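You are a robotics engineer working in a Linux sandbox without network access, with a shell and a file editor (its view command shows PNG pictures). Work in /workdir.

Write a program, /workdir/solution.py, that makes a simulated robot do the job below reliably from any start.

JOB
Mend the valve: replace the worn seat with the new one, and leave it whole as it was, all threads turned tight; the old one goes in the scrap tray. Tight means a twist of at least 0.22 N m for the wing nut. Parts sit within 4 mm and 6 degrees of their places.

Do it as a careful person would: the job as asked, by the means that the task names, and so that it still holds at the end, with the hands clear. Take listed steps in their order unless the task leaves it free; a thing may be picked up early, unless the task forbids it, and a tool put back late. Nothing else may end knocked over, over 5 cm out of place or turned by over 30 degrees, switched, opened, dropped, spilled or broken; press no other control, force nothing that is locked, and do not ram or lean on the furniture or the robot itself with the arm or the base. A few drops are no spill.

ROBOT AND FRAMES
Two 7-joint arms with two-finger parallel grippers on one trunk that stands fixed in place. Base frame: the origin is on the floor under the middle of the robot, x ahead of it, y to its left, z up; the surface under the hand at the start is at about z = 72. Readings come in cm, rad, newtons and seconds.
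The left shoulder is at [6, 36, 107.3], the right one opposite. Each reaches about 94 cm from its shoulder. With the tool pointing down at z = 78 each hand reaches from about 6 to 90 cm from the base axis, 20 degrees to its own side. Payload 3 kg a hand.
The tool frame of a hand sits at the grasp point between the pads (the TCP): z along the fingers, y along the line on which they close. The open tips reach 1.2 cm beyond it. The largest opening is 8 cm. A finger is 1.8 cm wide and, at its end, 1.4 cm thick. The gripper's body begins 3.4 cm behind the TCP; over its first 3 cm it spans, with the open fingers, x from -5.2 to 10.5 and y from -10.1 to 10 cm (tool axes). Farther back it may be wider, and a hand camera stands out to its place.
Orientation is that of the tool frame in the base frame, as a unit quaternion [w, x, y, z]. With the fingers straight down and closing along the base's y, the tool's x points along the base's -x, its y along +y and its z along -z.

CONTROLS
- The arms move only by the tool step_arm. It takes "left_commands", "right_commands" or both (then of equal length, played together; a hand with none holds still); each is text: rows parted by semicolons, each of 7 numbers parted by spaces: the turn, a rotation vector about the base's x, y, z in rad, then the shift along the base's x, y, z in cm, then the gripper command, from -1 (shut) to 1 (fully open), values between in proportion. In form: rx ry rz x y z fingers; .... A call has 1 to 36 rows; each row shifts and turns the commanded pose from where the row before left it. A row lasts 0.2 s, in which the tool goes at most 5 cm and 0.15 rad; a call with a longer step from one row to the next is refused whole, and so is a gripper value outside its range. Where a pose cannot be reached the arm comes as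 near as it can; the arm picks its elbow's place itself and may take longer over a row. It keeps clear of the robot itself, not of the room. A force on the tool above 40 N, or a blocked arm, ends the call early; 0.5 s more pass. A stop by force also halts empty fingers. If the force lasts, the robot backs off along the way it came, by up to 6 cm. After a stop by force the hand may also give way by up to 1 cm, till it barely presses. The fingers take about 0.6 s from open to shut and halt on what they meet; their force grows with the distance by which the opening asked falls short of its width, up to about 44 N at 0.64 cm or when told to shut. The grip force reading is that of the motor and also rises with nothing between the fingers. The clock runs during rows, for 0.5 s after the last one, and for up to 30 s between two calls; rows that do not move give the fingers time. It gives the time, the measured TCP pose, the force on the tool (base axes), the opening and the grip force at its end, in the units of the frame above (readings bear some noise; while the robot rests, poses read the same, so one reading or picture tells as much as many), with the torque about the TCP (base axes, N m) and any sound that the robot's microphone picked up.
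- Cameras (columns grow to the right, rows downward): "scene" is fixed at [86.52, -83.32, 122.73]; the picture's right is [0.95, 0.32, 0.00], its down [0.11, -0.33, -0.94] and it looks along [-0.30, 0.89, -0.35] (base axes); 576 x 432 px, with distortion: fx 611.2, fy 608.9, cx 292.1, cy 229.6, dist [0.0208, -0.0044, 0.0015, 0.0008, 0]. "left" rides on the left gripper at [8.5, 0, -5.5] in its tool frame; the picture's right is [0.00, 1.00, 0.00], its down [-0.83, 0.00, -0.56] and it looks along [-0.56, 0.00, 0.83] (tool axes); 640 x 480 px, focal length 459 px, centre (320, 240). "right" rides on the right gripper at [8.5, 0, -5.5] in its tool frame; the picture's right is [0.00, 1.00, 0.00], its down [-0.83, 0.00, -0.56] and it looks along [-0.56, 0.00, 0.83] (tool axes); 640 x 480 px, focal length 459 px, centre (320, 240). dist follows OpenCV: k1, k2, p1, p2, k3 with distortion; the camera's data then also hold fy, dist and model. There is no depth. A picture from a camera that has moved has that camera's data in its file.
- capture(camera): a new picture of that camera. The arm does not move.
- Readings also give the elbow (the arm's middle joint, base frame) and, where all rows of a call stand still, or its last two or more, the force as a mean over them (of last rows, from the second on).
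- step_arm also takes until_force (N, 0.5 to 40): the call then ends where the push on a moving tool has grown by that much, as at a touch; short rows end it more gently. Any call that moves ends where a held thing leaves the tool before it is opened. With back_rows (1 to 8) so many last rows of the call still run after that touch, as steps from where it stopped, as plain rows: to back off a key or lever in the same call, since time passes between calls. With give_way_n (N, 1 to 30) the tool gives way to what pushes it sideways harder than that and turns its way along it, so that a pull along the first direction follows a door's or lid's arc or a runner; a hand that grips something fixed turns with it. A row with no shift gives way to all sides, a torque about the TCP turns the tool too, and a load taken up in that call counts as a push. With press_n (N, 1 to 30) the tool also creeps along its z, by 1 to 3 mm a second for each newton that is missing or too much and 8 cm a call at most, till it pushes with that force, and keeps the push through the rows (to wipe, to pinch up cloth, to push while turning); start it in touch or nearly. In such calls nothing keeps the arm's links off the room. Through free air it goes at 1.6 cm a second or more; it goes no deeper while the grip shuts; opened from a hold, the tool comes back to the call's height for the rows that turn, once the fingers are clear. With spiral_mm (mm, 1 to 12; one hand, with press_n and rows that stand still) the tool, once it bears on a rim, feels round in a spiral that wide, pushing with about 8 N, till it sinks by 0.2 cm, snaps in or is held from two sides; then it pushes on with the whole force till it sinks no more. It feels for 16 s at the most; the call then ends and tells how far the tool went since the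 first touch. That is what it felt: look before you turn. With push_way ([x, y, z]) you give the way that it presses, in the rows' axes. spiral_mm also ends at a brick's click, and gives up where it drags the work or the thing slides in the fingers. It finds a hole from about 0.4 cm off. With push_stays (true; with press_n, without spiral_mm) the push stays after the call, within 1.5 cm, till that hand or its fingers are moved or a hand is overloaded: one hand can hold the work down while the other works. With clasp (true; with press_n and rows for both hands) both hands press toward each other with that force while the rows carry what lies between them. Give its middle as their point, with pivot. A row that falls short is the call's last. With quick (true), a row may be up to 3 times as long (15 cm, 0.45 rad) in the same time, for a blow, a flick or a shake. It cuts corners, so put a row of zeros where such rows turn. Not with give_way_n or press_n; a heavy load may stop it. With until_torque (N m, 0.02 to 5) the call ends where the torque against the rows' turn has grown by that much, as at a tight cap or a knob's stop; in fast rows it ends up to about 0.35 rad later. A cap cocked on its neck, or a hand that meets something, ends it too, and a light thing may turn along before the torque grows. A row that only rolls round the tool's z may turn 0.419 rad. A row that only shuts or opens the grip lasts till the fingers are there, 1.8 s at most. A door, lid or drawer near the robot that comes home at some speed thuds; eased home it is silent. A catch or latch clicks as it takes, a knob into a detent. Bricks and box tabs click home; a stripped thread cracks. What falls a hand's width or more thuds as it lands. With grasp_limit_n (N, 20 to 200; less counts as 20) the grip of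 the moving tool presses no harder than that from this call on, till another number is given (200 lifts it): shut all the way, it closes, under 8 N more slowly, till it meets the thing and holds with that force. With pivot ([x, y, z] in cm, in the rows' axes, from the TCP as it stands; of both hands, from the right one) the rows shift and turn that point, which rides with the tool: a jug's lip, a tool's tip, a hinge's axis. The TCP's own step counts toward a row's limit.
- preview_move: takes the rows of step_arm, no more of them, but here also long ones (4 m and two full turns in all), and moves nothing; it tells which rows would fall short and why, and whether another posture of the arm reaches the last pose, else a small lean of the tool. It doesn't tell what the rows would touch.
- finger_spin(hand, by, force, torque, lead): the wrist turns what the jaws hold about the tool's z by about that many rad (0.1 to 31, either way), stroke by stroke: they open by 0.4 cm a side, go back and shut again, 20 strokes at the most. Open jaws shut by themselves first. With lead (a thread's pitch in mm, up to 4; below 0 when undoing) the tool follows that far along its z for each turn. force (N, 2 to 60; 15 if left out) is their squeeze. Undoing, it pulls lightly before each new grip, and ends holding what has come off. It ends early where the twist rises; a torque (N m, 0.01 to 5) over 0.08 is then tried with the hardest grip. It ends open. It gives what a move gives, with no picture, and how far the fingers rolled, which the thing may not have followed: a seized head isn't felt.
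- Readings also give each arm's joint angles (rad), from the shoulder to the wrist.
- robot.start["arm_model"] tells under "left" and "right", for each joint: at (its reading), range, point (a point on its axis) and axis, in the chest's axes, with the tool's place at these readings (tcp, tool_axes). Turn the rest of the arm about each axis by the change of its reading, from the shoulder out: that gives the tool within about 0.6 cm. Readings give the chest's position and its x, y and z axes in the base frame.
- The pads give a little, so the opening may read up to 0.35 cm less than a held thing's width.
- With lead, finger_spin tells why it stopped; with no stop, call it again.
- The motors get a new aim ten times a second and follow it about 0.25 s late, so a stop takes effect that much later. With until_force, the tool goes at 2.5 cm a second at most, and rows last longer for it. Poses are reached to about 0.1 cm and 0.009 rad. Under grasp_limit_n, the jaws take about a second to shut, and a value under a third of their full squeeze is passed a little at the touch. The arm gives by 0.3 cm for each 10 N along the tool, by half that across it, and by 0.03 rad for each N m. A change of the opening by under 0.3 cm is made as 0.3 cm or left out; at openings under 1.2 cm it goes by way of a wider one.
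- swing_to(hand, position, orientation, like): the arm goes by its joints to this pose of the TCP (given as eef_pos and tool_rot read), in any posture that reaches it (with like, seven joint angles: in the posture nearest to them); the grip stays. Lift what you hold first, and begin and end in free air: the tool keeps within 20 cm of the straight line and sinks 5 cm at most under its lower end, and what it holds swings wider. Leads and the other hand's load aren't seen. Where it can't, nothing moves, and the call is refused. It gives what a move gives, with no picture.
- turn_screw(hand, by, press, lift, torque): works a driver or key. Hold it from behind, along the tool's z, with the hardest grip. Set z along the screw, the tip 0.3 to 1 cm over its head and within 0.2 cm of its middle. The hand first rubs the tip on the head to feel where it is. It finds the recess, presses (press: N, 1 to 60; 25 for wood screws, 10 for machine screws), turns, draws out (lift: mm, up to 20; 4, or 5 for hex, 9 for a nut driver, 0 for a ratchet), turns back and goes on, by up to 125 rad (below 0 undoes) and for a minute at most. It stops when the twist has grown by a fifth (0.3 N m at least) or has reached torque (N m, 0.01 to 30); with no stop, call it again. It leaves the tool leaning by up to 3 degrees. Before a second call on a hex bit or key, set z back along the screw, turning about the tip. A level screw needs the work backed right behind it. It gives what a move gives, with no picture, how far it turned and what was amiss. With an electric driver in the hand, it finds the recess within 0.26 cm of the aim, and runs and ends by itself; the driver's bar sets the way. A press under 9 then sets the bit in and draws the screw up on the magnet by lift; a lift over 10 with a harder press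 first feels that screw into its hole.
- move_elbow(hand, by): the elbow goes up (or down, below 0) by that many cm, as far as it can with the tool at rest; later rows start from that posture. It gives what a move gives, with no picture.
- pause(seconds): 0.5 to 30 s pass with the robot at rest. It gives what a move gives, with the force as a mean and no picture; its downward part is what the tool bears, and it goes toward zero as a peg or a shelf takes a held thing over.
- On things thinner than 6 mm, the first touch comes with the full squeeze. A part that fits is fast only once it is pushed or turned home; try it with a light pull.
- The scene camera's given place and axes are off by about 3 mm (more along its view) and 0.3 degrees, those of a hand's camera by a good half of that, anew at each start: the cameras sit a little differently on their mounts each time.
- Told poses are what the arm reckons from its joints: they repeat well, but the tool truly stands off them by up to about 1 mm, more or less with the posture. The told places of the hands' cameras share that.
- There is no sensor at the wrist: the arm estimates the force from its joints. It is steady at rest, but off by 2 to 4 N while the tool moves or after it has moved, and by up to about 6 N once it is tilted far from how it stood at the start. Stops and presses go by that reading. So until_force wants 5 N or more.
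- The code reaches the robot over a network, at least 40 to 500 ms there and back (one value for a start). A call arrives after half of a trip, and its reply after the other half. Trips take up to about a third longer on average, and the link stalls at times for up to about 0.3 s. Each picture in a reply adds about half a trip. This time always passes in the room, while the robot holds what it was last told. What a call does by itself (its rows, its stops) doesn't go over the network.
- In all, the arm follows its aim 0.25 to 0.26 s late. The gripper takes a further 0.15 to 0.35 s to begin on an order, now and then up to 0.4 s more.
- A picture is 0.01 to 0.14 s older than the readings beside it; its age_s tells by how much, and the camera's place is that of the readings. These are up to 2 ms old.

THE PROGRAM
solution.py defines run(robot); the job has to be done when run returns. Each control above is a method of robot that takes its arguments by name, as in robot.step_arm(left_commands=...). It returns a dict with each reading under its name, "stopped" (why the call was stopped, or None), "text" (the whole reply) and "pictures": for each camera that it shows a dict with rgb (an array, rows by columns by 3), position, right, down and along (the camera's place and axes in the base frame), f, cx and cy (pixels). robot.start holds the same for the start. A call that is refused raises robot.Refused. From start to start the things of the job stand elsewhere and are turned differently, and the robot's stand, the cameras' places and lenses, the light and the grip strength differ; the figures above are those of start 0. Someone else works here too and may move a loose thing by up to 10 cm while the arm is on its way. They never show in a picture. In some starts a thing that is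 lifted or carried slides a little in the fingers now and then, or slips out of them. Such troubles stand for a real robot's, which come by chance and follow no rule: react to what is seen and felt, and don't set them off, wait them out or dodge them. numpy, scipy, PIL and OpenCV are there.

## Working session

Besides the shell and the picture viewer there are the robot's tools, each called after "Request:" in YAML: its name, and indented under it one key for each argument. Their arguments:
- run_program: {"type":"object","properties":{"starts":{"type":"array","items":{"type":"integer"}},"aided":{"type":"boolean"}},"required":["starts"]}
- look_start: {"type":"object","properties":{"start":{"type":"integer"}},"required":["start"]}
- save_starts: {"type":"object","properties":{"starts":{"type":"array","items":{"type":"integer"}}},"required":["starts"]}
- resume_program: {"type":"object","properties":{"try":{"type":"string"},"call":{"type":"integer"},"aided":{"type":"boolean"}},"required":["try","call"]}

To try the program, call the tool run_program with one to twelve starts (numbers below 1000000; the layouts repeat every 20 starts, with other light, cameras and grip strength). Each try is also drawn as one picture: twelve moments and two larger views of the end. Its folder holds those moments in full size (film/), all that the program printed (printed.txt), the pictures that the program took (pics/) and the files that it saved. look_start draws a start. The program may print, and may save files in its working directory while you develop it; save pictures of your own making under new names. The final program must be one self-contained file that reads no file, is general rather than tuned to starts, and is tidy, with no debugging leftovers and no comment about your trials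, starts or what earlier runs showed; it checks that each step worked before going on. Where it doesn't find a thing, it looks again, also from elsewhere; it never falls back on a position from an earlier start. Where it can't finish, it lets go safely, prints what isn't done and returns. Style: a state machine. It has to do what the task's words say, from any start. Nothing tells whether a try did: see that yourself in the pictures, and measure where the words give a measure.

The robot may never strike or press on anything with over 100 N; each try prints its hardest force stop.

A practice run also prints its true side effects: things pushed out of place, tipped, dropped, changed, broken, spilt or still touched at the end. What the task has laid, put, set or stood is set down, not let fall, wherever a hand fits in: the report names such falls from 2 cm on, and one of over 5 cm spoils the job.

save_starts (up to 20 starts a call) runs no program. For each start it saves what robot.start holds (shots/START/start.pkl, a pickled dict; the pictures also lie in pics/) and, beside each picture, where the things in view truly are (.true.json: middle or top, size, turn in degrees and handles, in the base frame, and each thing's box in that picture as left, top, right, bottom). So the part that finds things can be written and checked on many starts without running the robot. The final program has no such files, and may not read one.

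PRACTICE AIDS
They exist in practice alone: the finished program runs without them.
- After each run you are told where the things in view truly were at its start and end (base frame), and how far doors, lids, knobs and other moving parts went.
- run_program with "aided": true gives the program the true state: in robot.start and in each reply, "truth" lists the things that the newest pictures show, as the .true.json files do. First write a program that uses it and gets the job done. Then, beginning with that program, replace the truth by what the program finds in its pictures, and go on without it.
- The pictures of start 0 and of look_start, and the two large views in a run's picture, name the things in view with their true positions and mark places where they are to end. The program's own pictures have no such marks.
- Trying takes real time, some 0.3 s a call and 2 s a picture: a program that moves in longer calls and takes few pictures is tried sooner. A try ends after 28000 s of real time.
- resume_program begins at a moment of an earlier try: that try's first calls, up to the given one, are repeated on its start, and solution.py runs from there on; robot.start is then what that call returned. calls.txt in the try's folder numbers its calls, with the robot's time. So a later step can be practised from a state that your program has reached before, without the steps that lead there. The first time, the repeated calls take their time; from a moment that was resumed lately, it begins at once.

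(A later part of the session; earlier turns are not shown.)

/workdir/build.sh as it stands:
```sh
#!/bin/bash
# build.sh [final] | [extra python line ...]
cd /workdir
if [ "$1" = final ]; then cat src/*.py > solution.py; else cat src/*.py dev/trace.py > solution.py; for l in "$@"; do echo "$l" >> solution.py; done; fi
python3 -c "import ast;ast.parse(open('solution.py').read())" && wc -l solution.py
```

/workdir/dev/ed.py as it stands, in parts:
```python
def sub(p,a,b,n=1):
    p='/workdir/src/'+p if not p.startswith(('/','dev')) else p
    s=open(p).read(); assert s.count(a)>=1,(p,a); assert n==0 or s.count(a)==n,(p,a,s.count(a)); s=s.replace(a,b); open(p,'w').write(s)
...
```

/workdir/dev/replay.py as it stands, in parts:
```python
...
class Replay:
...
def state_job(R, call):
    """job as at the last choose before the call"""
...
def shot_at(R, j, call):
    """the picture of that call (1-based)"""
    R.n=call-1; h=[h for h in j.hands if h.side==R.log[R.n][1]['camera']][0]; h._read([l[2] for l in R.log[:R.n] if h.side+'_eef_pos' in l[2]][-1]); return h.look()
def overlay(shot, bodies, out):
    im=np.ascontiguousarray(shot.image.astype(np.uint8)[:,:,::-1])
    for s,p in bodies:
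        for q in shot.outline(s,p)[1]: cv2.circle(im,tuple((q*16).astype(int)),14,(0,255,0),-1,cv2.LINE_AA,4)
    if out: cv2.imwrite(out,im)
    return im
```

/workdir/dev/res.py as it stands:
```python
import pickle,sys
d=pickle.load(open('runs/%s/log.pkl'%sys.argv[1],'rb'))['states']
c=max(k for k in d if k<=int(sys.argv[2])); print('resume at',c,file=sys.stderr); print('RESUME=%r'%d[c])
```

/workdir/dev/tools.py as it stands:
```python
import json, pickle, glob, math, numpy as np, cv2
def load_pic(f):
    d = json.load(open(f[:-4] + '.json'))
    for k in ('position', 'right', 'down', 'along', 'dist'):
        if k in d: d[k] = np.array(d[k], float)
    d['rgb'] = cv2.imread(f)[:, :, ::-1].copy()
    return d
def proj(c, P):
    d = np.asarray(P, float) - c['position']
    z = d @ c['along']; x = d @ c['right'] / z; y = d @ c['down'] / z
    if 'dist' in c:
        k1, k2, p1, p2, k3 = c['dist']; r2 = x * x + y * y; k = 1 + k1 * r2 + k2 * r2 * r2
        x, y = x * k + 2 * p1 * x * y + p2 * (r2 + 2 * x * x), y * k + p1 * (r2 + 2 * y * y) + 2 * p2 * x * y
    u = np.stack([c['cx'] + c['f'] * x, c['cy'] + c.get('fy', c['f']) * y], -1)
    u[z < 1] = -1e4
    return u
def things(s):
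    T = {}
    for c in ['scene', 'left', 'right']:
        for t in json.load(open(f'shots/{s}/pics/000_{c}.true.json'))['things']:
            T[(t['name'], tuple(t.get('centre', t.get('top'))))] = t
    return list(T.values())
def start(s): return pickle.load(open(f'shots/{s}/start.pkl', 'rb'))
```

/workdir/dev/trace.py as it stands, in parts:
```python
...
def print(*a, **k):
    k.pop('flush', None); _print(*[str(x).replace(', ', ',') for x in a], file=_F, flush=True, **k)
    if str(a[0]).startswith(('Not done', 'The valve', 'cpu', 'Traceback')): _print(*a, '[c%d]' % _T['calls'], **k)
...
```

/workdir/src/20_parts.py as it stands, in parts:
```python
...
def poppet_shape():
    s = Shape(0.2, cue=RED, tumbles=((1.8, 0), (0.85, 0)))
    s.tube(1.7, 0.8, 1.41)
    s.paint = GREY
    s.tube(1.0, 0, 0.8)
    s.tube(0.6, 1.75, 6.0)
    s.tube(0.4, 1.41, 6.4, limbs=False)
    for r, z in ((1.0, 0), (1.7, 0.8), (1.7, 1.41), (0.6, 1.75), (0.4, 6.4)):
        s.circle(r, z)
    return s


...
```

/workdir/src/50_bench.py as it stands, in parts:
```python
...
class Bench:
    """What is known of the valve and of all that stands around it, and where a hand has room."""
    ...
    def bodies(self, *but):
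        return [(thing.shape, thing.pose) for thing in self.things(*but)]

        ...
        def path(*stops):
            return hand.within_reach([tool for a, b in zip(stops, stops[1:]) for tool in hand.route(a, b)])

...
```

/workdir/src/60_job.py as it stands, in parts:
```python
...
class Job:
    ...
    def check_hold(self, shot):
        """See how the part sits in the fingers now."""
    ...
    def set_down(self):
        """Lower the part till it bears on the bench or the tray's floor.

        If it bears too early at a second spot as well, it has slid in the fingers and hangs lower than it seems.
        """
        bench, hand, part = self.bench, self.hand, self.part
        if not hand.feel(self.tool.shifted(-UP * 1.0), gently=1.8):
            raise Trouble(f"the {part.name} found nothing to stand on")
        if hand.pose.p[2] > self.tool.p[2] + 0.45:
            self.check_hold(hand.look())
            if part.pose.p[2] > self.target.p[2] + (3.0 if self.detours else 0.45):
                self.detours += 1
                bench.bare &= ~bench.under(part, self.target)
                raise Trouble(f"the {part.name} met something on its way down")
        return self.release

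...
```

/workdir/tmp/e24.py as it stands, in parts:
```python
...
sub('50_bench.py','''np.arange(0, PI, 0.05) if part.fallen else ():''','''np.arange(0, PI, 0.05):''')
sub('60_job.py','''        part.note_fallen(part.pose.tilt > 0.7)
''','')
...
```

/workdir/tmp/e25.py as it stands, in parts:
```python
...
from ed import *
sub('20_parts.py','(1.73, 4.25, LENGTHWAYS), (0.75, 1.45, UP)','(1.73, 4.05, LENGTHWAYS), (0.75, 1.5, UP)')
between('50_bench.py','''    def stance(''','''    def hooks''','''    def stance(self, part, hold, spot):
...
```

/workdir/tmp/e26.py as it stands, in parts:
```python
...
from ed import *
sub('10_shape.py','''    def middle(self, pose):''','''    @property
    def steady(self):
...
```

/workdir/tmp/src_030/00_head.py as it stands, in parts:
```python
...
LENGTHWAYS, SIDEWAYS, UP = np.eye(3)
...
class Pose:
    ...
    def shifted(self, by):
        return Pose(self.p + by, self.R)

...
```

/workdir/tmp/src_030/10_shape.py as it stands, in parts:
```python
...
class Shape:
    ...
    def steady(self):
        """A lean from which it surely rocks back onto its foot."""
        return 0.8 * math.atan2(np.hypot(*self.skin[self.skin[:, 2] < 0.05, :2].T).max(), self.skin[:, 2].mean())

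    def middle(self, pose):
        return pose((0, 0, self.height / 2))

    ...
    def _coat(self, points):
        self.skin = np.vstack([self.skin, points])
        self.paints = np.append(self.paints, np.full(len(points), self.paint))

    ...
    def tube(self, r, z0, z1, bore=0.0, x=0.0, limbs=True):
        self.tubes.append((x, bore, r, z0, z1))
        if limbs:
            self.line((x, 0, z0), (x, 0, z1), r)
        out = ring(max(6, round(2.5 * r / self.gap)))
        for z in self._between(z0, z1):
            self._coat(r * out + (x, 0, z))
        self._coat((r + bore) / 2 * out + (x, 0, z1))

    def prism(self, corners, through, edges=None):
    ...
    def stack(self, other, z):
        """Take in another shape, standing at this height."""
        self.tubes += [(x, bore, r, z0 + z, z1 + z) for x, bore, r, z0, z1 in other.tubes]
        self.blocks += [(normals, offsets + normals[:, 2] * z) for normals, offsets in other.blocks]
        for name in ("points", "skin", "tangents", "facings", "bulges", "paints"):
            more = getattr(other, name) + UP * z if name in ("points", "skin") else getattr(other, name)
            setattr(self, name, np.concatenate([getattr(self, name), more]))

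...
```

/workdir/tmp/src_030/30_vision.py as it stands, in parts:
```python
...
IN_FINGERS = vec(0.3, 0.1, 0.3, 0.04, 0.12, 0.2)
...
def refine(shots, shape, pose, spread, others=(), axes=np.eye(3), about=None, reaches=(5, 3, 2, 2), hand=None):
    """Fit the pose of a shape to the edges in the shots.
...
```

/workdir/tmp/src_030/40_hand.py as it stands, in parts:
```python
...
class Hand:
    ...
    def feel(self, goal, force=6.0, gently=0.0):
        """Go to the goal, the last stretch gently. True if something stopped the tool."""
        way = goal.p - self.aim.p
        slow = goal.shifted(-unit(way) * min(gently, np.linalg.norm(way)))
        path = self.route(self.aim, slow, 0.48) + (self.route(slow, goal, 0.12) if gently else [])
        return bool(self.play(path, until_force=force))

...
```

```bash
cd /workdir && cut -c1-220 runs/036_start35/trace.txt | grep -v "^      c"; ./build.sh "$(python3 dev/res.py 035_start37 189)" "STOP_IF=lambda s,st: st.__name__=='locate' and s.part.name=='worn seat'"
```

```text
== c0 t0 choose  
== c0 t0 locate first wing nut bench
    sight c2 first wing nut 0.64 [59.14,4.45,72.95] yaw-162 tilt89.3 d[0.07,0.01,0.0] [([58.8,5.6,72.9],-161.0,90),([57.1,-18.3,73.2],8.0,0)]
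== c3 t285 grasp first wing nut bench
== c5 t295 lift first wing nut bench
== c6 t297 carry first wing nut bench
    hold c8 first wing nut 0.53 [-0.02,-0.79,0.57] d[0.08,0.11,-0.01] rot[0.9,-2.7,-3.2] [([71.9,-30.7,80.4],-173.0,92),([57.1,-18.3,73.2],8.0,0)]
    clutter 0
== c9 t314 set_down first wing nut bench
== c10 t320 release first wing nut bench
== c13 t324 choose first wing nut bench
== c13 t324 seek first wing nut bench
    search c17 2 shots 0.30 [72.09,-31.61,72.05] yaw73 tilt0.0
    seek score 0.61
== c17 t329 size_up first wing nut bench
Found: first wing nut askew [72.24,-32.0,72.97] yaw-175 tilt90.8 uvz[20.9,-13.5,0.9] cpu10 [72.1,-30.7,72.9] [([72.2,-30.8,72.9],-175.0,90),([57.1,-18.3,73.2],8.0,0)]
== c17 t329 choose first wing nut bench
== c17 t329 locate first wing nut bench
    sight c19 first wing nut 0.49 [72.22,-32.0,72.96] yaw-175 tilt90.8 d[-0.02,-0.01,-0.0] [([72.2,-30.8,72.9],-175.0,90),([57.1,-18.3,73.2],8.0,0)]
== c20 t343 grasp first wing nut bench
== c22 t349 lift first wing nut bench
== c23 t351 carry first wing nut bench
    hold c25 first wing nut 0.63 [-1.75,-0.04,0.82] d[-0.14,-0.04,0.06] rot[0.4,-0.3,-0.4] [([68.0,-30.9,80.5],167.0,28),([57.1,-18.3,73.2],8.0,0)]
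    clutter 0
== c26 t355 set_down first wing nut bench
== c27 t361 release first wing nut bench
    sight c31 first wing nut 0.69 [67.94,-31.75,72.05] yaw166 tilt0.0 d[-0.0,-0.21,-0.0] [([68.0,-31.7,73.2],165.0,0),([57.1,-18.3,73.2],8.0,0)]
== c31 t365 choose first wing nut bench
== c31 t365 locate cover bench
cpu 25 s,clock 365,calls 31,troubles 0
2288 solution.pyresume at 189
```

Request:
resume_program:
  try: "035_start37"
  call: 189
  aided: true

```text
start 37: the program ran to its end; ended at 659 s after 53 calls; force stops 0; side effects: none; picture: runs/037_start37/film.png
truly, at the start (base frame, cm): new seat middle [55.6, -9.1, 72.8], turned 51.0 degrees; valve barrel middle [67.1, -7.7, 79.0], turned -45.0 degrees; stem guide middle [67.1, -7.7, 82.0], turned -45.0 degrees; outlet cover middle [67.1, -7.7, 84.9], turned -45.0 degrees; wing nut middle [62.4, -3.0, 84.3], turned -45.0 degrees; wing nut middle [71.8, -12.4, 84.3], turned -45.0 degrees; scrap top [44.6, 4.3, 72.4], turned -34.0 degrees; leaflet middle [75.0, 13.5, 85.3], turned -41.0 degrees; scrap tray middle [44.6, 4.3, 73.2], turned -34.0 degrees
truly, at the end (base frame, cm): new seat middle [50.1, -6.8, 72.8], turned -36.0 degrees; valve poppet middle [62.5, -20.5, 73.2], turned 111.0 degrees; valve barrel middle [43.5, -10.8, 74.5], turned -49.0 degrees; stem guide middle [53.8, -11.6, 73.0], turned -30.0 degrees; outlet cover middle [68.9, -30.1, 74.6], turned -15.0 degrees; wing nut middle [56.2, -19.3, 73.2], turned -3.0 degrees; wing nut middle [79.5, -19.4, 73.2], turned 120.0 degrees; worn seat middle [67.1, -7.7, 77.3], turned -45.0 degrees; scrap top [44.6, 4.3, 72.4], turned -34.0 degrees
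Not done: the poppet found nothing to stand on; the new seat is not in its place; the poppet is not in its place; the barrel is not in its place; the stem guide is not in its place; the cover is not in its place; the first wing nut is not in its place; the second wing nut is not in its place; the worn seat is not in the scrap tray. [c52]
cpu 150 s, clock 659, calls 53, troubles 9 [c53]
```

```bash
cd /workdir && cut -c1-220 runs/037_start37/trace.txt | grep -v "^      c"; ./build.sh "$(python3 dev/res.py 035_start46 122)" "STOP_IF=lambda s,st: st.__name__=='locate' and s.part.name=='stem guide'"
```

```text
== c0 t0 choose  
== c0 t0 locate poppet bench
    sight c2 poppet 0.69 [61.68,3.42,73.98] yaw169 tilt103.2 d[-0.02,0.06,0.01] [([62.3,6.5,73.2],-3.0,103)]
== c3 t401 grasp poppet bench
== c5 t406 lift poppet bench
== c6 t408 carry poppet bench
    hold c8 poppet 0.61 [4.06,0.08,-2.07] d[-0.25,0.11,-0.55] rot[0.2,30.6,1.7] [([53.9,-26.2,80.2],95.0,102)]
    clutter 0
Trouble: the poppet sits so in the fingers that the hand lacks room there.
== c8 t416 back_off poppet bench
== c9 t419 carry poppet bench
    hold c11 poppet 0.62 [4.0,0.11,-2.06] d[-0.06,0.03,0.01] rot[0.3,2.4,0.4] [([64.9,-37.4,82.6],114.0,115)]
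    clutter 0
== c12 t436 set_down poppet bench
Trouble: the poppet found nothing to stand on.
== c13 t442 back_off poppet bench
== c14 t444 carry poppet bench
    hold c16 poppet 0.62 [4.0,0.13,-2.06] d[0.0,0.02,0.0] rot[0.5,-1.5,0.2] [([56.3,-25.0,82.7],128.0,114)]
    clutter 0
== c17 t464 set_down poppet bench
Trouble: the poppet found nothing to stand on.
== c18 t470 back_off poppet bench
== c19 t472 carry poppet bench
    hold c21 poppet 0.60 [3.98,0.1,-2.07] d[-0.03,-0.03,-0.0] rot[0.1,1.5,-0.4] [([56.3,-26.0,82.6],113.0,114)]
    clutter 0
== c22 t495 set_down poppet bench
Trouble: the poppet found nothing to stand on.
== c23 t502 back_off poppet bench
== c24 t503 carry poppet bench
    hold c26 poppet 0.61 [3.97,0.1,-2.06] d[-0.0,-0.0,0.0] rot[0.2,-1.1,-0.1] [([56.5,-29.2,82.7],126.0,114)]
    clutter 0
== c27 t527 set_down poppet bench
Trouble: the poppet found nothing to stand on.
== c28 t534 back_off poppet bench
== c29 t536 carry poppet bench
    hold c31 poppet 0.60 [3.99,-0.01,-2.07] d[0.02,-0.11,-0.01] rot[-0.0,-0.6,-1.5] [([71.6,-39.3,82.6],73.0,114)]
    clutter 0
== c32 t555 set_down poppet bench
Trouble: the poppet found nothing to stand on.
== c33 t561 back_off poppet bench
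== c34 t563 carry poppet bench
    hold c36 poppet 0.61 [4.02,0.07,-2.09] d[0.03,0.08,-0.02] rot[0.0,1.9,1.2] [([55.4,-25.5,82.5],86.0,114)]
    clutter 0
== c37 t587 set_down poppet bench
Trouble: the poppet found nothing to stand on.
== c38 t594 back_off poppet bench
== c39 t596 carry poppet bench
    hold c41 poppet 0.61 [3.99,0.07,-2.07] d[-0.03,-0.0,0.02] rot[-0.1,0.8,-0.1] [([56.4,-26.7,82.7],103.0,114)]
    clutter 0
== c42 t616 set_down poppet bench
Trouble: the poppet found nothing to stand on.
== c43 t622 back_off poppet bench
== c44 t624 carry poppet bench
    hold c46 poppet 0.62 [3.98,0.13,-2.08] d[-0.01,0.06,-0.01] rot[-0.3,0.5,0.8] [([62.6,-20.6,82.7],118.0,114)]
    clutter 1
== c47 t642 set_down poppet bench
Trouble: the poppet found nothing to stand on.
== c48 t648 put_down poppet bench
== c52 t653 finish poppet bench
Not done: the poppet found nothing to stand on; the new seat is not in its place; the poppet is not in its place; the barrel is not in its place; the stem guide is not in its place; the cover is not in its place; the fir
cpu 150 s,clock 659,calls 53,troubles 9
2288 solution.pyresume at 122
```

Request:
resume_program:
  try: "035_start46"
  call: 122
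  aided: true

```text
start 46: the program ran to its end; ended at 352 s after 18 calls; force stops 0; side effects: none; picture: runs/038_start46/film.png
truly, at the start (base frame, cm): new seat middle [72.3, 6.4, 72.8], turned -169.0 degrees; valve barrel middle [70.6, -4.2, 79.0], turned -45.0 degrees; stem guide middle [70.6, -4.2, 82.0], turned -45.0 degrees; outlet cover middle [70.6, -4.2, 84.9], turned -45.0 degrees; wing nut middle [66.0, 0.5, 84.3], turned -45.0 degrees; wing nut middle [75.3, -8.8, 84.3], turned -45.0 degrees; scrap top [53.9, 0.3, 72.4], turned -83.0 degrees; scrap tray middle [53.9, 0.3, 73.2], turned -83.0 degrees; leaflet middle [84.2, 23.1, 85.3], turned -51.0 degrees
truly, at the end (base frame, cm): new seat middle [72.3, 6.4, 72.8], turned -169.0 degrees; valve barrel middle [70.6, -4.2, 79.0], turned -45.0 degrees; stem guide middle [70.6, -4.2, 82.0], turned -45.0 degrees; outlet cover middle [78.9, -24.2, 74.6], turned -135.0 degrees; wing nut middle [58.4, -10.3, 73.2], turned 3.0 degrees; wing nut middle [63.0, -17.0, 73.2], turned -100.0 degrees; scrap top [53.9, 0.3, 72.4], turned -83.0 degrees; curing tray middle [106.1, -40.7, 75.7], turned -45.0 degrees; scrap tray middle [53.9, 0.3, 73.2], turned -83.0 degrees
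cpu 538 s, clock 352, calls 18, troubles 0 [c18]
```

```bash
cd /workdir && cut -c1-220 runs/038_start46/trace.txt | head -80
```

```text
== c0 t0 choose  
== c0 t0 seek cover 
      c1 t289 r n2  p[75.95,-14.67,95.07] err[0.03,0.06,-0.06] roll0.49 w7.96 F[1,0,0] M-0.03
      c3 t292 r n12  p[78.61,-12.03,95.07] err[0.04,0.03,-0.06] roll2.04 w7.96 F[0,0,-1] M-0.11
    search c4 2 shots 0.26 [69.67,-6.28,72.04] yaw139 tilt0.0
    seek score 0.70
== c4 t292 size_up cover 
Found: cover askew [75.22,-8.81,82.46] yaw-166 tilt74.8 uvz[6.5,-0.1,10.4] cpu537 [75.3,-11.3,83.1] [([75.2,-11.3,83.2],13.0,75)]
== c4 t292 choose cover 
== c4 t292 locate cover bench
      c5 t326 r n15  p[75.33,-12.2,90.77] err[0.01,-0.01,0.07] roll0.61 w4.97 F[1,-1,0] M-0.03
    sight c6 cover 0.80 [75.21,-8.88,82.48] yaw-166 tilt74.6 d[-0.01,-0.06,0.01] [([75.2,-11.3,83.2],13.0,75)]
      c7 t327 r n1  p[75.26,-12.3,90.74] err[-0.05,-0.05,0.03] roll0.61 w4.97 F[1,0,0] M-0.10
== c7 t327 grasp cover bench
      c8 t331 r n15 f12 p[75.32,-12.26,83.68] err[0.01,-0.01,-0.03] roll0.65 w4.97 F[1,-1,2] M0.04
      c9 t332 r n2  p[75.32,-12.26,83.69] err[0.01,-0.01,-0.02] roll0.66 w3.42 F[2,-1,2] M0.17
== c9 t332 lift cover bench
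      c10 t334 r n6 f30 p[75.3,-12.32,86.15] err[-0.01,-0.07,-0.06] roll0.64 w3.42 F[1,-1,-3] M-0.08
== c10 t334 carry cover bench
      c11 t342 r n34  p[78.85,-24.71,82.56] err[-0.04,-0.12,-0.07] roll-2.14 w3.42 F[2,-1,0] M-0.02 pitch-0.85 joints[-0.3,1.1,0.4,1.2,0.5,1.1,1.1] j7roll1.90
    hold c12 cover 0.83 [-2.52,-0.02,2.35] d[0.0,-0.02,-0.21] rot[0.5,-1.2,-0.5] [([78.8,-24.4,81.5],-134.0,0)]
    clutter 0
      c13 t343 r n1  p[78.82,-24.53,82.43] err[-0.08,-0.03,-0.05] roll-2.15 w3.42 F[2,-3,0] M-0.05 pitch-0.87 joints[-0.3,1.1,0.4,1.2,0.6,1.1,1.1] j7roll1.90
== c13 t343 set_down cover bench
      c14 t348 r n28 f6 p[78.89,-24.58,75.6] err[-0.0,-0.08,-0.0] roll-2.08 w3.42 F[0,-1,2] M-0.22 pitch-0.87 joints[-0.3,1.2,0.4,1.1,0.5,1.1,1.1] j7roll1.86 STOP
== c14 t348 release cover bench
      c15 t349 r n2  p[78.89,-24.58,75.6] err[-0.0,-0.08,-0.0] roll-2.08 w4.93 F[0,-1,2] M-0.19 pitch-0.87 joints[-0.3,1.2,0.4,1.1,0.5,1.1,1.1] j7roll1.86
      c16 t351 r n5 f15 p[78.87,-24.6,77.6] err[-0.02,-0.1,-0.0] roll-2.10 w4.93 F[-1,-1,1] M-0.36 pitch-0.87 joints[-0.3,1.2,0.4,1.2,0.5,1.1,1.1] j7roll1.86
      c17 t352 r n2  p[78.89,-24.61,82.54] err[-0.0,-0.11,-0.06] roll-2.15 w4.93 F[1,-1,1] M-0.10 pitch-0.87 joints[-0.3,1.1,0.4,1.2,0.6,1.1,1.1] j7roll1.90
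    sight c18 cover 0.93 [78.91,-24.32,72.05] yaw45 tilt0.0 d[0.06,0.09,0.01] [([78.9,-24.2,74.6],-135.0,0)]
== c18 t352 choose cover bench
== c18 t352 locate stem guide bench
cpu 538 s,clock 352,calls 18,troubles 0
```

```bash
cd /workdir && export OMP_NUM_THREADS=1 && cat > tmp/d37.py <<'EOF'
exec(open('dev/replay.py').read())
R=Replay('035_start37'); j=state_job(R,189); b=j.bench
j.part=p=b.stack[0]; j.goal='bench'; R.n=189
st=j.locate
for i in range(3): st=st()
h=j.hand
s=shot_at(R,j,197); tool=h.pose
print([t for t in R.log[196][2]['truth'] if 'poppet' in t['name']], p.shape.middle(p.pose), np.degrees(p.pose.tilt))
o=b.bodies(p)
ims=[overlay(s,[(p.shape,p.pose)],None)]
f=refine([s], p.shape, p.pose, IN_FINGERS, o, tool.R, tool.p, (9, 6, 4, 3, 2, 2)); print(f.score, p.shape.middle(f.pose), np.degrees(f.pose.tilt)); ims.append(overlay(s,[(p.shape,f.pose)],None))
j.check_hold(s); ims.append(overlay(s,[(p.shape,p.pose)],None)); print(p.shape.middle(p.pose), np.degrees(p.pose.tilt))
cv2.imwrite('tmp/m.jpg',np.hstack(ims))
EOF
python3 tmp/d37.py
```

```text
[{'name': 'valve poppet', 'centre': [56.1, -25.9, 80.2], 'size': [3.4, 3.4, 6.4], 'yaw': -12.0, 'tilt': 102, 'foot_top_z': [77.2, 83.2]}] [ 56.08060391 -25.67004621  80.22205723] 103.14182160260953
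0.16510171206000362 [ 56.02341539 -25.81416598  80.19702986] 104.03502556057249
[ 56.11213264 -25.6338661   79.86379361] 108.41240955759618
```

View /workdir/tmp/m.jpg

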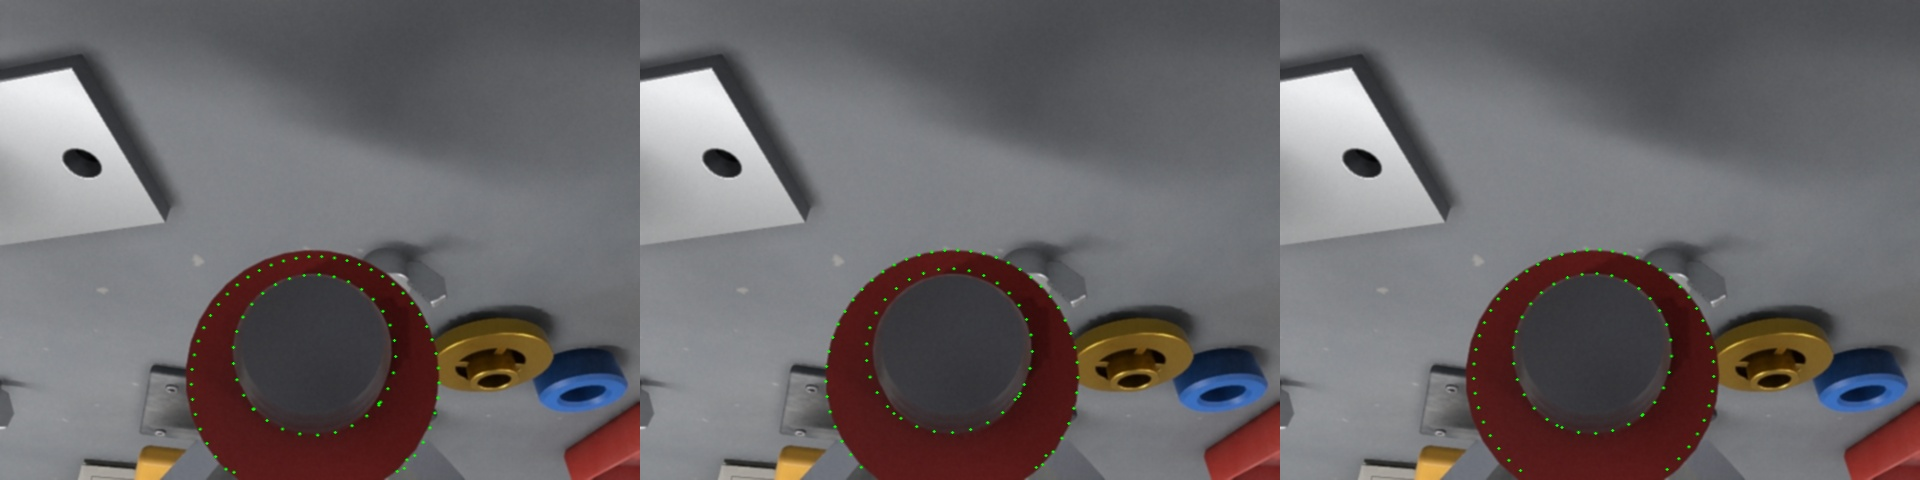

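```bash
cd /workdir && cat > tmp/e1.py <<'EOF'
import sys; sys.path.insert(0,'dev')
from ed import *
sub('20_parts.py', '''    s.tube(1.0, 0, 0.8)
''', '''    s.tube(0.95, 0, 0.8)
''')
sub('20_parts.py', '((1.0, 0), (1.7, 0.8)', '((0.95, 0), (1.7, 0.8)')
sub('10_shape.py', '''        self._coat((r + bore) / 2 * out + (x, 0, z1))
''', '''        for z in (z0, z1):
            self._coat((r + bore) / 2 * out + (x, 0, z))
''')
sub('60_job.py', '''hand.feel(self.tool.shifted(-UP * 1.0), gently=1.8):''', '''hand.feel(self.tool.shifted(-UP * 3.0), gently=3.8):''')
EOF
export OMP_NUM_THREADS=1; python3 - <<'EOF'
exec(open('/workdir/dev/replay.py').read())
for p in Bench().parts: print(p.name, round(p.shape.steady,3), end='; ')
print()
EOF
python3 tmp/e1.py; python3 - <<'EOF'
exec(open('/workdir/dev/replay.py').read())
for p in Bench().parts: print(p.name, round(p.shape.steady,3), end='; ')
print()
EOF
python3 tmp/d37.py
```

```text
worn seat 0.874; new seat 0.874; poppet 0.287; barrel 0.636; stem guide 0.933; cover 1.11; first wing nut 0.563; second wing nut 0.563; 
worn seat 0.9; new seat 0.9; poppet 0.301; barrel 0.674; stem guide 0.973; cover 1.102; first wing nut 0.598; second wing nut 0.598; 
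[{'name': 'valve poppet', 'centre': [56.1, -25.9, 80.2], 'size': [3.4, 3.4, 6.4], 'yaw': -12.0, 'tilt': 102, 'foot_top_z': [77.2, 83.2]}] [ 56.08030873 -25.67067507  80.22646665] 103.07811664348442
0.7141337288261214 [ 56.05028924 -25.84163121  80.1839573 ] 104.87794887675638
[ 56.05028924 -25.84163121  80.1839573 ] 104.87794887675638
```

```bash
cd /workdir && sed -i 's/return 0.8 \* math.atan2(np.hypot/return 0.77 * math.atan2(np.hypot/' src/10_shape.py && ./build.sh "$(python3 dev/res.py 035_start37 189)" "STOP_IF=lambda s,st: st.__name__=='locate' and s.part.name=='worn seat'"
```

```text
2289 solution.pyresume at 189
```

Request:
resume_program:
  try: "035_start37"
  call: 189
  aided: true

```text
start 37: the program ran to its end; ended at 627 s after 106 calls; force stops 0; side effects: none; picture: runs/039_start37/film.png
truly, at the start (base frame, cm): new seat middle [55.6, -9.1, 72.8], turned 51.0 degrees; valve barrel middle [67.1, -7.7, 79.0], turned -45.0 degrees; stem guide middle [67.1, -7.7, 82.0], turned -45.0 degrees; outlet cover middle [67.1, -7.7, 84.9], turned -45.0 degrees; wing nut middle [62.4, -3.0, 84.3], turned -45.0 degrees; wing nut middle [71.8, -12.4, 84.3], turned -45.0 degrees; scrap top [44.6, 4.3, 72.4], turned -34.0 degrees; leaflet middle [75.0, 13.5, 85.3], turned -41.0 degrees; scrap tray middle [44.6, 4.3, 73.2], turned -34.0 degrees
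truly, at the end (base frame, cm): new seat middle [50.1, -6.8, 72.8], turned -36.0 degrees; valve poppet middle [70.5, -40.0, 75.2], turned 165.0 degrees; valve barrel middle [43.5, -10.8, 74.5], turned -49.0 degrees; stem guide middle [53.8, -11.6, 73.0], turned -30.0 degrees; outlet cover middle [68.9, -30.1, 74.6], turned -15.0 degrees; wing nut middle [56.2, -19.3, 73.2], turned -3.0 degrees; wing nut middle [79.5, -19.4, 73.2], turned 120.0 degrees; worn seat middle [67.1, -7.7, 77.3], turned -45.0 degrees; scrap top [44.6, 4.3, 72.4], turned -34.0 degrees
cpu 62 s, clock 627, calls 106, troubles 5 [c106]
```

```bash
cd /workdir && cut -c1-220 runs/039_start37/trace.txt | grep -v "^      c" | grep -v "^== .* \(grasp\|lift\|choose\|size_up\)"; ./build.sh "$(python3 dev/res.py 035_start48 144)" "STOP_IF=lambda s,st: st.__name__=='locate' and s.part.name=='barrel'"
```

```text
== c0 t0 locate poppet bench
    sight c2 poppet 0.72 [61.68,3.48,73.98] yaw169 tilt103.1 d[-0.02,0.12,0.01] [([62.3,6.5,73.2],-3.0,103)]
== c6 t408 carry poppet bench
    hold c8 poppet 0.85 [4.47,0.14,-1.65] d[0.19,0.18,-0.09] rot[-0.1,2.0,2.0] [([70.5,-46.2,80.2],-152.0,102)]
    clutter 0
== c9 t423 set_down poppet bench
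== c10 t428 release poppet bench
== c13 t432 seek poppet bench
    search c17 2 shots 0.51 [70.39,-44.94,72.0] yaw0 tilt0.0
    seek score 0.73
Found: poppet askew [70.07,-43.5,73.98] yaw13 tilt103.1 uvz[27.5,-23.2,2.0] cpu4 [70.8,-46.5,73.2] [([70.7,-46.5,73.2],-143.0,103)]
== c17 t437 locate poppet bench
    sight c19 poppet 0.81 [70.05,-43.39,73.99] yaw14 tilt102.5 d[-0.02,0.1,0.02] [([70.7,-46.5,73.2],-143.0,103)]
Trouble: the fingers met something over the poppet.
== c21 t450 back_off poppet bench
== c24 t454 seek poppet bench
    search c28 2 shots 0.12 [70.12,-44.4,72.0] yaw-0 tilt0.0
    seek score 0.67
Found: poppet askew [69.95,-43.44,74.05] yaw13 tilt102.1 uvz[27.3,-23.2,2.0] cpu4 [70.7,-46.5,73.4] [([70.7,-46.5,73.2],-143.0,103)]
== c28 t459 locate poppet bench
    sight c30 poppet 0.83 [70.07,-43.49,74.04] yaw14 tilt103.2 d[0.12,-0.04,-0.0] [([70.7,-46.5,73.2],-143.0,103)]
Trouble: the fingers met something over the poppet.
== c32 t472 back_off poppet bench
== c35 t475 seek poppet bench
    search c39 2 shots 0.12 [70.23,-44.32,72.0] yaw-0 tilt0.0
    seek score 0.71
Found: poppet askew [70.02,-43.41,73.97] yaw13 tilt102.9 uvz[27.4,-23.2,2.0] cpu4 [70.7,-46.5,73.3] [([70.7,-46.5,73.2],-143.0,103)]
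== c39 t481 locate poppet bench
    sight c41 poppet 0.84 [70.04,-43.41,73.98] yaw14 tilt103.0 d[0.03,0.01,0.01] [([70.7,-46.5,73.2],-143.0,103)]
Trouble: the fingers met something over the poppet.
== c43 t494 back_off poppet bench
== c46 t497 seek poppet bench
    search c50 2 shots 0.13 [70.22,-44.43,72.0] yaw0 tilt0.0
    seek score 0.68
Found: poppet askew [70.04,-43.43,74.0] yaw12 tilt103.7 uvz[27.4,-23.2,2.0] cpu4 [70.7,-46.5,73.2] [([70.7,-46.5,73.2],-143.0,103)]
== c50 t502 locate poppet bench
    sight c52 poppet 0.82 [69.99,-43.54,74.0] yaw13 tilt103.7 d[-0.05,-0.11,-0.0] [([70.7,-46.5,73.2],-143.0,103)]
Trouble: the fingers met something over the poppet.
== c54 t515 back_off poppet bench
== c57 t518 seek poppet bench
    search c61 2 shots 0.09 [69.74,-44.64,72.0] yaw-0 tilt0.0
    seek score 0.67
Found: poppet askew [69.81,-43.51,74.07] yaw15 tilt102.2 uvz[27.3,-23.4,2.1] cpu4 [70.6,-46.5,73.4] [([70.6,-46.5,73.2],-147.0,103)]
== c61 t524 locate poppet bench
    sight c63 poppet 0.86 [69.83,-43.54,74.06] yaw15 tilt103.0 d[0.02,-0.02,-0.01] [([70.6,-46.5,73.2],-147.0,103)]
== c67 t539 carry poppet bench
      ! 68 ['stopped in row 13 (right hand): the held thing left the tool; the commanded pose is now the measured one']
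Trouble: the poppet slipped out of the fingers.
== c69 t544 draw_back poppet bench
== c71 t548 seek poppet bench
    search c75 2 shots 0.23 [65.57,-34.95,72.0] yaw-0 tilt0.0
    seek score 0.65
Found: poppet askew [66.21,-37.01,74.0] yaw-147 tilt103.7 uvz[20.1,-21.3,2.0] cpu6 [64.5,-34.4,73.2] [([64.6,-34.4,73.2],-144.0,103)]
== c75 t553 locate poppet bench
    sight c77 poppet 0.70 [66.37,-37.01,74.01] yaw-147 tilt102.8 d[0.16,0.0,0.0] [([64.6,-34.4,73.2],-144.0,103)]
== c81 t571 carry poppet bench
    hold c83 poppet 0.73 [-0.9,0.12,-0.42] d[0.11,0.12,-0.13] rot[-0.1,-0.6,-1.4] [([70.9,-42.6,80.2],-142.0,103)]
    clutter 0
== c84 t584 set_down poppet bench
== c85 t588 release poppet bench
== c88 t592 seek poppet bench
    search c92 2 shots 0.19 [72.55,-44.86,72.0] yaw-0 tilt0.0
    seek score 0.71
Found: poppet askew [72.74,-45.18,73.97] yaw-145 tilt103.2 uvz[30.5,-22.5,2.0] cpu3 [71.0,-42.6,73.2] [([70.9,-42.6,73.2],-144.0,103)]
== c92 t597 locate poppet bench
    sight c94 poppet 0.82 [72.69,-45.16,73.98] yaw-145 tilt103.4 d[-0.05,0.02,0.01] [([70.9,-42.6,73.2],-144.0,103)]
== c98 t612 carry poppet bench
    hold c100 poppet 0.55 [-4.18,0.06,1.49] d[-0.03,0.06,-0.15] rot[-0.4,0.3,0.2] [([70.7,-39.3,82.5],168.0,14)]
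    clutter 0
== c101 t618 set_down poppet bench
== c102 t623 release poppet bench
    sight c106 poppet 0.77 [70.48,-40.17,72.0] yaw174 tilt0.0 d[0.03,-0.04,-0.0] [([70.5,-40.0,75.2],165.0,0)]
== c106 t627 locate worn seat tray
cpu 62 s,clock 627,calls 106,troubles 5
2289 solution.pyresume at 144
```

Request:
resume_program:
  try: "035_start48"
  call: 144
  aided: true

```text
start 48: the program ran to its end; ended at 460 s after 44 calls; force stops 0; side effects: none; picture: runs/040_start48/film.png
truly, at the start (base frame, cm): new seat middle [70.7, -21.2, 72.8], turned -151.0 degrees; valve barrel middle [63.6, -11.2, 79.0], turned -45.0 degrees; stem guide middle [63.6, -11.2, 82.0], turned -45.0 degrees; outlet cover middle [63.6, -11.2, 84.9], turned -45.0 degrees; wing nut middle [58.9, -6.6, 84.3], turned -45.0 degrees; wing nut middle [68.2, -15.9, 84.3], turned -45.0 degrees; leaflet middle [82.0, 8.5, 85.3], turned -40.0 degrees; scrap tray middle [48.7, -2.5, 73.2], turned -46.0 degrees
truly, at the end (base frame, cm): new seat middle [73.4, -25.5, 72.8], turned -143.0 degrees; valve poppet middle [63.6, -11.2, 80.5], turned -45.0 degrees; valve barrel middle [63.6, -11.2, 79.0], turned -45.0 degrees; stem guide middle [80.3, -18.7, 73.0], turned -120.0 degrees; outlet cover middle [66.5, -34.6, 74.6], turned -15.0 degrees; wing nut middle [55.1, -24.1, 73.2], turned -1.0 degrees; wing nut middle [49.5, -19.7, 73.2], turned -13.0 degrees; leaflet middle [82.0, 8.5, 85.3], turned -40.0 degrees; curing tray middle [99.0, -47.8, 75.7], turned -45.0 degrees; scrap tray middle [48.7, -2.5, 73.2], turned -46.0 degrees
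cpu 7 s, clock 459, calls 44, troubles 2 [c44]
```

```bash
cd /workdir && cut -c1-220 runs/040_start48/trace.txt | grep -v "^      c" | grep -v "^== .* \(grasp\|lift\|choose\|size_up\)"; for s in 39 42 32; do echo "--- $s"; grep -n "Made slip\|Found\|Trouble\|Sides\|  ! " runs/035_start$s/trace.txt | cut -c1-200 | head -50; done
```

```text
== c0 t0 locate stem guide bench
    sight c2 stem guide 0.84 [69.14,-22.41,72.08] yaw-34 tilt0.1 d[0.01,-0.02,-0.01] [([69.1,-22.5,73.0],-122.0,0)]
Trouble: the fingers met something over the stem guide.
== c4 t383 back_off stem guide bench
== c7 t388 seek stem guide bench
    search c11 1 shots 0.88 [69.14,-22.4,72.08] yaw59 tilt0.0
    seek score 0.87
== c11 t394 tell_sides stem guide bench
Sides: stem guide up 0.87 down 0.53 [([69.1,-22.5,73.0],-122.0,0)]
Found: stem guide askew [69.14,-22.38,72.09] yaw-30 tilt0.0 uvz[11.9,-4.1,-0.0] cpu3 [69.1,-22.4,73.1] [([69.1,-22.5,73.0],-122.0,0)]
== c15 t402 seek new seat bench
    search c19 1 shots 0.91 [73.44,-25.46,72.09] yaw0 tilt0.0
    seek score 0.92
== c19 t410 tell_sides new seat bench
Sides: new seat up 0.88 down 0.91 [([73.4,-25.5,72.8],-143.0,0)]
Found: new seat bench [73.47,-25.44,72.09] yaw0 tilt0.0 uvz[17.1,-3.2,-0.0] cpu1 [73.5,-25.4,72.9] [([73.4,-25.5,72.8],-143.0,0)]
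== c23 t417 locate stem guide bench
    sight c25 stem guide 0.84 [69.14,-22.4,72.08] yaw-30 tilt0.2 d[-0.0,-0.02,-0.01] [([69.1,-22.5,73.0],-122.0,0)]
== c29 t433 carry stem guide bench
    hold c31 stem guide 0.80 [-0.12,-0.07,1.85] d[-0.11,-0.07,0.04] rot[-0.4,-0.1,4.1] [([80.2,-18.6,80.0],-122.0,0)]
    clutter 0
== c32 t437 set_down stem guide bench
      ! 33 ['stopped in row 7 (right hand): the held thing left the tool; the commanded pose is now the measured one']
Trouble: the stem guide slipped out of the fingers.
== c34 t441 draw_back stem guide bench
== c36 t446 seek stem guide bench
    search c40 1 shots 0.86 [80.32,-18.6,72.07] yaw56 tilt0.0
    seek score 0.88
== c40 t452 tell_sides stem guide bench
Sides: stem guide up 0.87 down 0.52 [([80.3,-18.7,73.0],-120.0,0)]
Found: stem guide bench [80.32,-18.57,72.09] yaw-33 tilt0.0 uvz[17.1,6.5,-0.0] cpu2 [80.3,-18.6,73.1] [([80.3,-18.7,73.0],-120.0,0)]
== c44 t459 locate barrel bench
cpu 7 s,clock 459,calls 44,troubles 2
--- 39
66:Made slip: second wing nut to bench at row 1 of 13,foot [6.5,-1.2,14.8]
69:Trouble: the second wing nut slipped out of the fingers.
80:Found: second wing nut askew [74.22,-17.0,83.1] yaw-15 tilt0.4 uvz[6.6,-1.5,11.1] cpu8 [74.2,-17.0,84.4] [([66.0,-6.6,84.3],-45.0,0),([74.3,-17.0,84.4],-16.0,0)]
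90:      ! 70 ['stopped in row 5 (right hand): the force on the tool passed its limit at 45 N (the readings are from after the stop); the commanded pose is now the measured one']
92:Trouble: the second wing nut did not come up with the hand.
130:Found: second wing nut askew [73.88,-15.94,83.09] yaw-43 tilt1.4 uvz[5.6,-1.0,11.0] cpu195 [73.9,-15.9,84.4] [([66.0,-6.6,84.3],-45.0,0),([73.9,-15.9,84.4],-43.0,0)]
219:Made slip: cover to bench at row 6 of 10,foot [13.3,-9.7,9.8]
220:      ! 165 ['heard: thud']
223:Trouble: the cover slipped out of the fingers.
234:Found: cover bench [73.42,-29.74,72.04] yaw-45 tilt0.0 uvz[15.1,-11.1,-0.0] cpu1 [73.4,-29.7,74.6] [([73.5,-29.7,74.6],-45.0,0)]
246:Made slip: stem guide to bench at row 3 of 9,foot [-5.6,-6.2,13.2]
247:      ! 181 ['heard: thud']
250:Trouble: the stem guide slipped out of the fingers.
263:Sides: stem guide up 0.88 down 0.53 [([60.2,-12.2,73.0],-46.0,0)]
265:Found: stem guide askew [60.14,-12.22,72.04] yaw-47 tilt0.0 uvz[-6.7,-8.1,-0.0] cpu3 [60.1,-12.2,73.1] [([60.2,-12.2,73.0],-46.0,0)]
463:Made slip: cover to valve at row 4 of 12,foot [15.1,-11.0,17.3]
464:      ! 326 ['heard: thud']
467:Trouble: the cover slipped out of the fingers.
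478:Found: cover bench [73.53,-29.33,72.04] yaw-46 tilt0.0 uvz[14.9,-10.7,-0.0] cpu1 [73.5,-29.3,74.6] [([73.6,-29.3,74.6],-46.0,0)]
563:Made slip: second wing nut to valve at row 5 of 20,foot [5.0,-14.4,18.9]
564:      ! 400 ['heard: thud']
567:Trouble: the second wing nut slipped out of the fingers.
578:Found: second wing nut bench [64.23,-24.71,72.04] yaw-100 tilt0.0 uvz[5.0,-14.0,-0.0] cpu1 [64.2,-24.7,73.3] [([66.0,-6.6,84.3],166.0,0),([64.3,-24.7,73.2],-100.0,0)]
626:      ! 448 ['stopped in row 4 (right hand): the torque grew by the amount asked; the commanded pose is now the measured one']
629:      ! 450 ['stopped in row 17 (right hand): the torque grew by the amount asked; the commanded pose is now the measured one']
645:      ! 460 ['stopped in row 3 (right hand): the torque grew by the amount asked; the commanded pose is now the measured one']
647:      ! 461 ['stopped in row 16 (right hand): the torque grew by the amount asked; the commanded pose is now the measured one']
--- 42
121:Made slip: first wing nut to bench at row 2 of 8,foot [-8.8,2.3,14.7]
122:      ! 101 ['heard: thud']
125:Trouble: the first wing nut slipped out of the fingers.
136:Found: first wing nut askew [60.83,-3.01,72.98] yaw-86 tilt91.1 uvz[-12.8,-1.0,0.9] cpu100 [59.6,-3.1,72.9] [([59.7,-3.0,72.9],95.0,90),([64.0,-25.2,73.2],-94.0,0)]
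170:Made slip: cover to bench at row 2 of 20,foot [-2.2,1.1,14.3]
173:Trouble: the cover slipped out of the fingers.
189:Found: cover askew FLIPPED [73.86,1.02,72.07] yaw130 tilt0.0 uvz[-6.4,11.0,0.0] cpu207 [73.9,1.0,74.7] [([74.0,1.1,74.6],-50.0,180)]
210:Trouble: the other hand did not get the cover.
225:Trouble: the cover does not show where it was put.
237:Found: cover askew FLIPPED [41.51,-9.14,72.07] yaw135 tilt0.0 uvz[-22.1,-19.0,-0.0] cpu10 [41.5,-9.1,74.7] [([41.6,-9.1,74.6],135.0,180)]
282:Made slip: stem guide to bench at row 1 of 8,foot [2.1,-1.9,13.2]
285:Trouble: the stem guide slipped out of the fingers.
314:Sides: stem guide up 0.86 down 0.50 [([72.1,-39.9,73.0],-65.0,0)]
316:Found: stem guide bench [71.99,-39.91,72.07] yaw-67 tilt0.0 uvz[21.2,-19.2,-0.0] cpu46 [72.0,-39.9,73.1] [([72.1,-39.9,73.0],-65.0,0)]
326:      ! 247 ['stopped in row 7 (right hand): the held thing left the tool; the commanded pose is now the measured one']
328:Trouble: the barrel did not come up with the hand.
340:Found: barrel valve [70.6,-11.34,76.56] yaw-45 tilt0.2 uvz[0.0,-0.0,4.5] cpu1 [70.6,-11.3,79.1] [([70.7,-11.3,79.0],-47.0,0)]
374:Made slip: poppet to bench at row 3 of 11,foot [5.0,-1.5,13.8]
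375:      ! 276 ['heard: thud']
378:Trouble: the poppet slipped out of the fingers.
394:Found: poppet askew [68.77,-16.83,74.07] yaw-38 tilt103.6 uvz[2.6,-5.2,2.0] cpu38 [66.8,-19.3,73.3] [([66.8,-19.2,73.2],-54.0,103)]
423:Found: poppet askew [44.73,-9.43,72.75] yaw38 tilt44.0 uvz[-19.6,-16.9,0.7] cpu4 [45.8,-11.4,75.1] [([45.9,-11.4,74.9],77.0,44)]
457:Made slip: worn seat to tray at row 2 of 12,foot [-0.2,0.1,13.9]
460:Trouble: the worn seat slipped out of the fingers.
471:Found: worn seat valve [70.64,-11.31,76.54] yaw-45 tilt0.1 uvz[0.0,0.0,4.5] cpu2 [70.6,-11.3,77.3] [([70.7,-11.3,77.3],-53.0,0)]
523:Trouble: the poppet is not where it was.
535:Found: poppet bench [42.11,-16.57,72.07] yaw38 tilt0.0 uvz[-16.4,-23.8,-0.0] cpu1 [42.1,-16.6,75.3] [([42.2,-16.6,75.2],85.0,0)]
547:Made slip: poppet to valve at row 4 of 15,foot [-14.9,-21.7,12.3]
548:      ! 385 ['heard: thud']
551:Trouble: the poppet slipped out of the fingers.
562:Found: poppet bench [45.3,-16.02,72.07] yaw16 tilt0.0 uvz[-14.6,-21.2,-0.0] cpu1 [45.3,-16.0,75.3] [([45.4,-16.0,75.2],76.0,0)]
598:Made slip: barrel to valve at row 4 of 11,foot [10.3,-9.5,14.5]
599:      ! 418 ['heard: thud']
602:Trouble: the barrel slipped out of the fingers.
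613:Found: barrel bench [71.48,-26.04,72.07] yaw-45 tilt0.0 uvz[11.1,-9.8,-0.0] cpu1 [71.5,-26.0,74.6] [([71.6,-26.0,74.5],-46.0,0)]
649:      ! 451 ['stopped in row 3 (right hand): the held thing left the tool; the commanded pose is now the measured one']
651:Trouble: the stem guide slipped out of the fingers.
664:Sides: stem guide up 0.86 down 0.52 [([72.1,-39.9,73.0],-63.0,0)]
666:Found: stem guide bench [71.98,-39.94,72.07] yaw-62 tilt0.0 uvz[21.2,-19.3,-0.0] cpu3 [72.0,-39.9,73.1] [([72.1,-39.9,73.0],-63.0,0)]
719:Trouble: the first wing nut is not where it was.
731:Found: first wing nut bench [76.48,-40.07,72.07] yaw-35 tilt0.0 uvz[24.5,-16.2,-0.0] cpu1 [76.5,-40.1,73.3] [([76.5,-40.0,73.2],-35.0,0),([64.0,-25.2,73.2],-94.0,0)]
830:      ! 587 ['stopped in row 3 (right hand): the torque grew by the amount asked; the commanded pose is now the measured one']
832:      ! 588 ['stopped in row 12 (right hand): the torque grew by the amount asked; the commanded pose is now the measured one']
851:      ! 601 ['stopped in row 6 (right hand): the torque grew by the amount asked; the commanded pose is now the measured one']
853:      ! 602 ['stopped in row 4 (right hand): the torque grew by the amount asked; the commanded pose is now the measured one']
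--- 32
121:      ! 101 ['stopped in row 1 (right hand): the held thing left the tool; the commanded pose is now the measured one']
123:Trouble: the first wing nut slipped out of the fingers.
134:Found: first wing nut askew [66.07,-1.07,84.66] yaw-5 tilt126.9 uvz[-5.4,-1.1,12.6] cpu60 [66.1,-2.1,83.9] [([66.1,-2.2,83.8],-5.0,128),([79.9,-19.0,73.2],-31.0,0)]
153:Trouble: the first wing nut met something on its way down.
175:Found: first wing nut askew [58.16,-16.31,72.99] yaw19 tilt90.9 uvz[-0.2,-17.5,0.9] cpu9 [58.6,-17.5,73.0] [([58.5,-17.6,72.9],19.0,90),([79.9,-19.0,73.2],-31.0,0)]
275:Made slip: poppet to bench at row 2 of 12,foot [-2.8,0.1,13.9]
278:Trouble: the poppet slipped out of the fingers.
289:Found: poppet askew [67.1,-0.2,77.12] yaw6 tilt43.4 uvz[-5.3,0.2,5.0] cpu26 [67.6,-2.3,79.4] [([67.6,-2.4,79.4],-25.0,43)]
370:Made slip: poppet to valve at row 6 of 14,foot [-19.5,0.3,13.8]
371:      ! 256 ['stopped in row 5 (right hand): the held thing left the tool; the commanded pose is now the measured one']
373:Trouble: the poppet slipped out of the fingers.
384:Found: poppet bench [50.82,15.9,72.07] yaw5 tilt0.0 uvz[-28.2,0.1,0.0] cpu1 [50.8,15.9,75.3] [([50.8,15.8,75.2],-49.0,0)]
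468:Made slip: cover to valve at row 3 of 24,foot [-21.9,8.1,14.3]
469:      ! 321 ['heard: thud']
472:Trouble: the cover slipped out of the fingers.
483:Found: cover bench [61.54,17.53,72.07] yaw109 tilt0.0 uvz[-21.7,8.9,0.0] cpu1 [61.5,17.5,74.7] [([61.5,17.4,74.6],109.0,0)]
519:Made slip: first wing nut to valve at row 6 of 27,foot [-4.7,-16.6,18.9]
520:      ! 354 ['heard: thud']
523:Trouble: the first wing nut slipped out of the fingers.
534:Found: first wing nut bench [56.15,-11.9,72.07] yaw55 tilt0.0 uvz[-4.8,-15.8,0.0] cpu1 [56.2,-11.9,73.3] [([56.1,-12.0,73.2],55.0,0),([79.9,-19.0,73.2],-31.0,0)]
634:      ! 446 ['stopped in row 3 (right hand): the torque grew by the amount asked; the commanded pose is now the measured one']
636:      ! 447 ['stopped in row 11 (right hand): the torque grew by the amount asked; the commanded pose is now the measured one']
653:      ! 458 ['stopped in row 6 (right hand): the torque grew by the amount asked; the commanded pose is now the measured one']
655:      ! 459 ['stopped in row 6 (right hand): the torque grew by the amount asked; the commanded pose is now the measured one']
```

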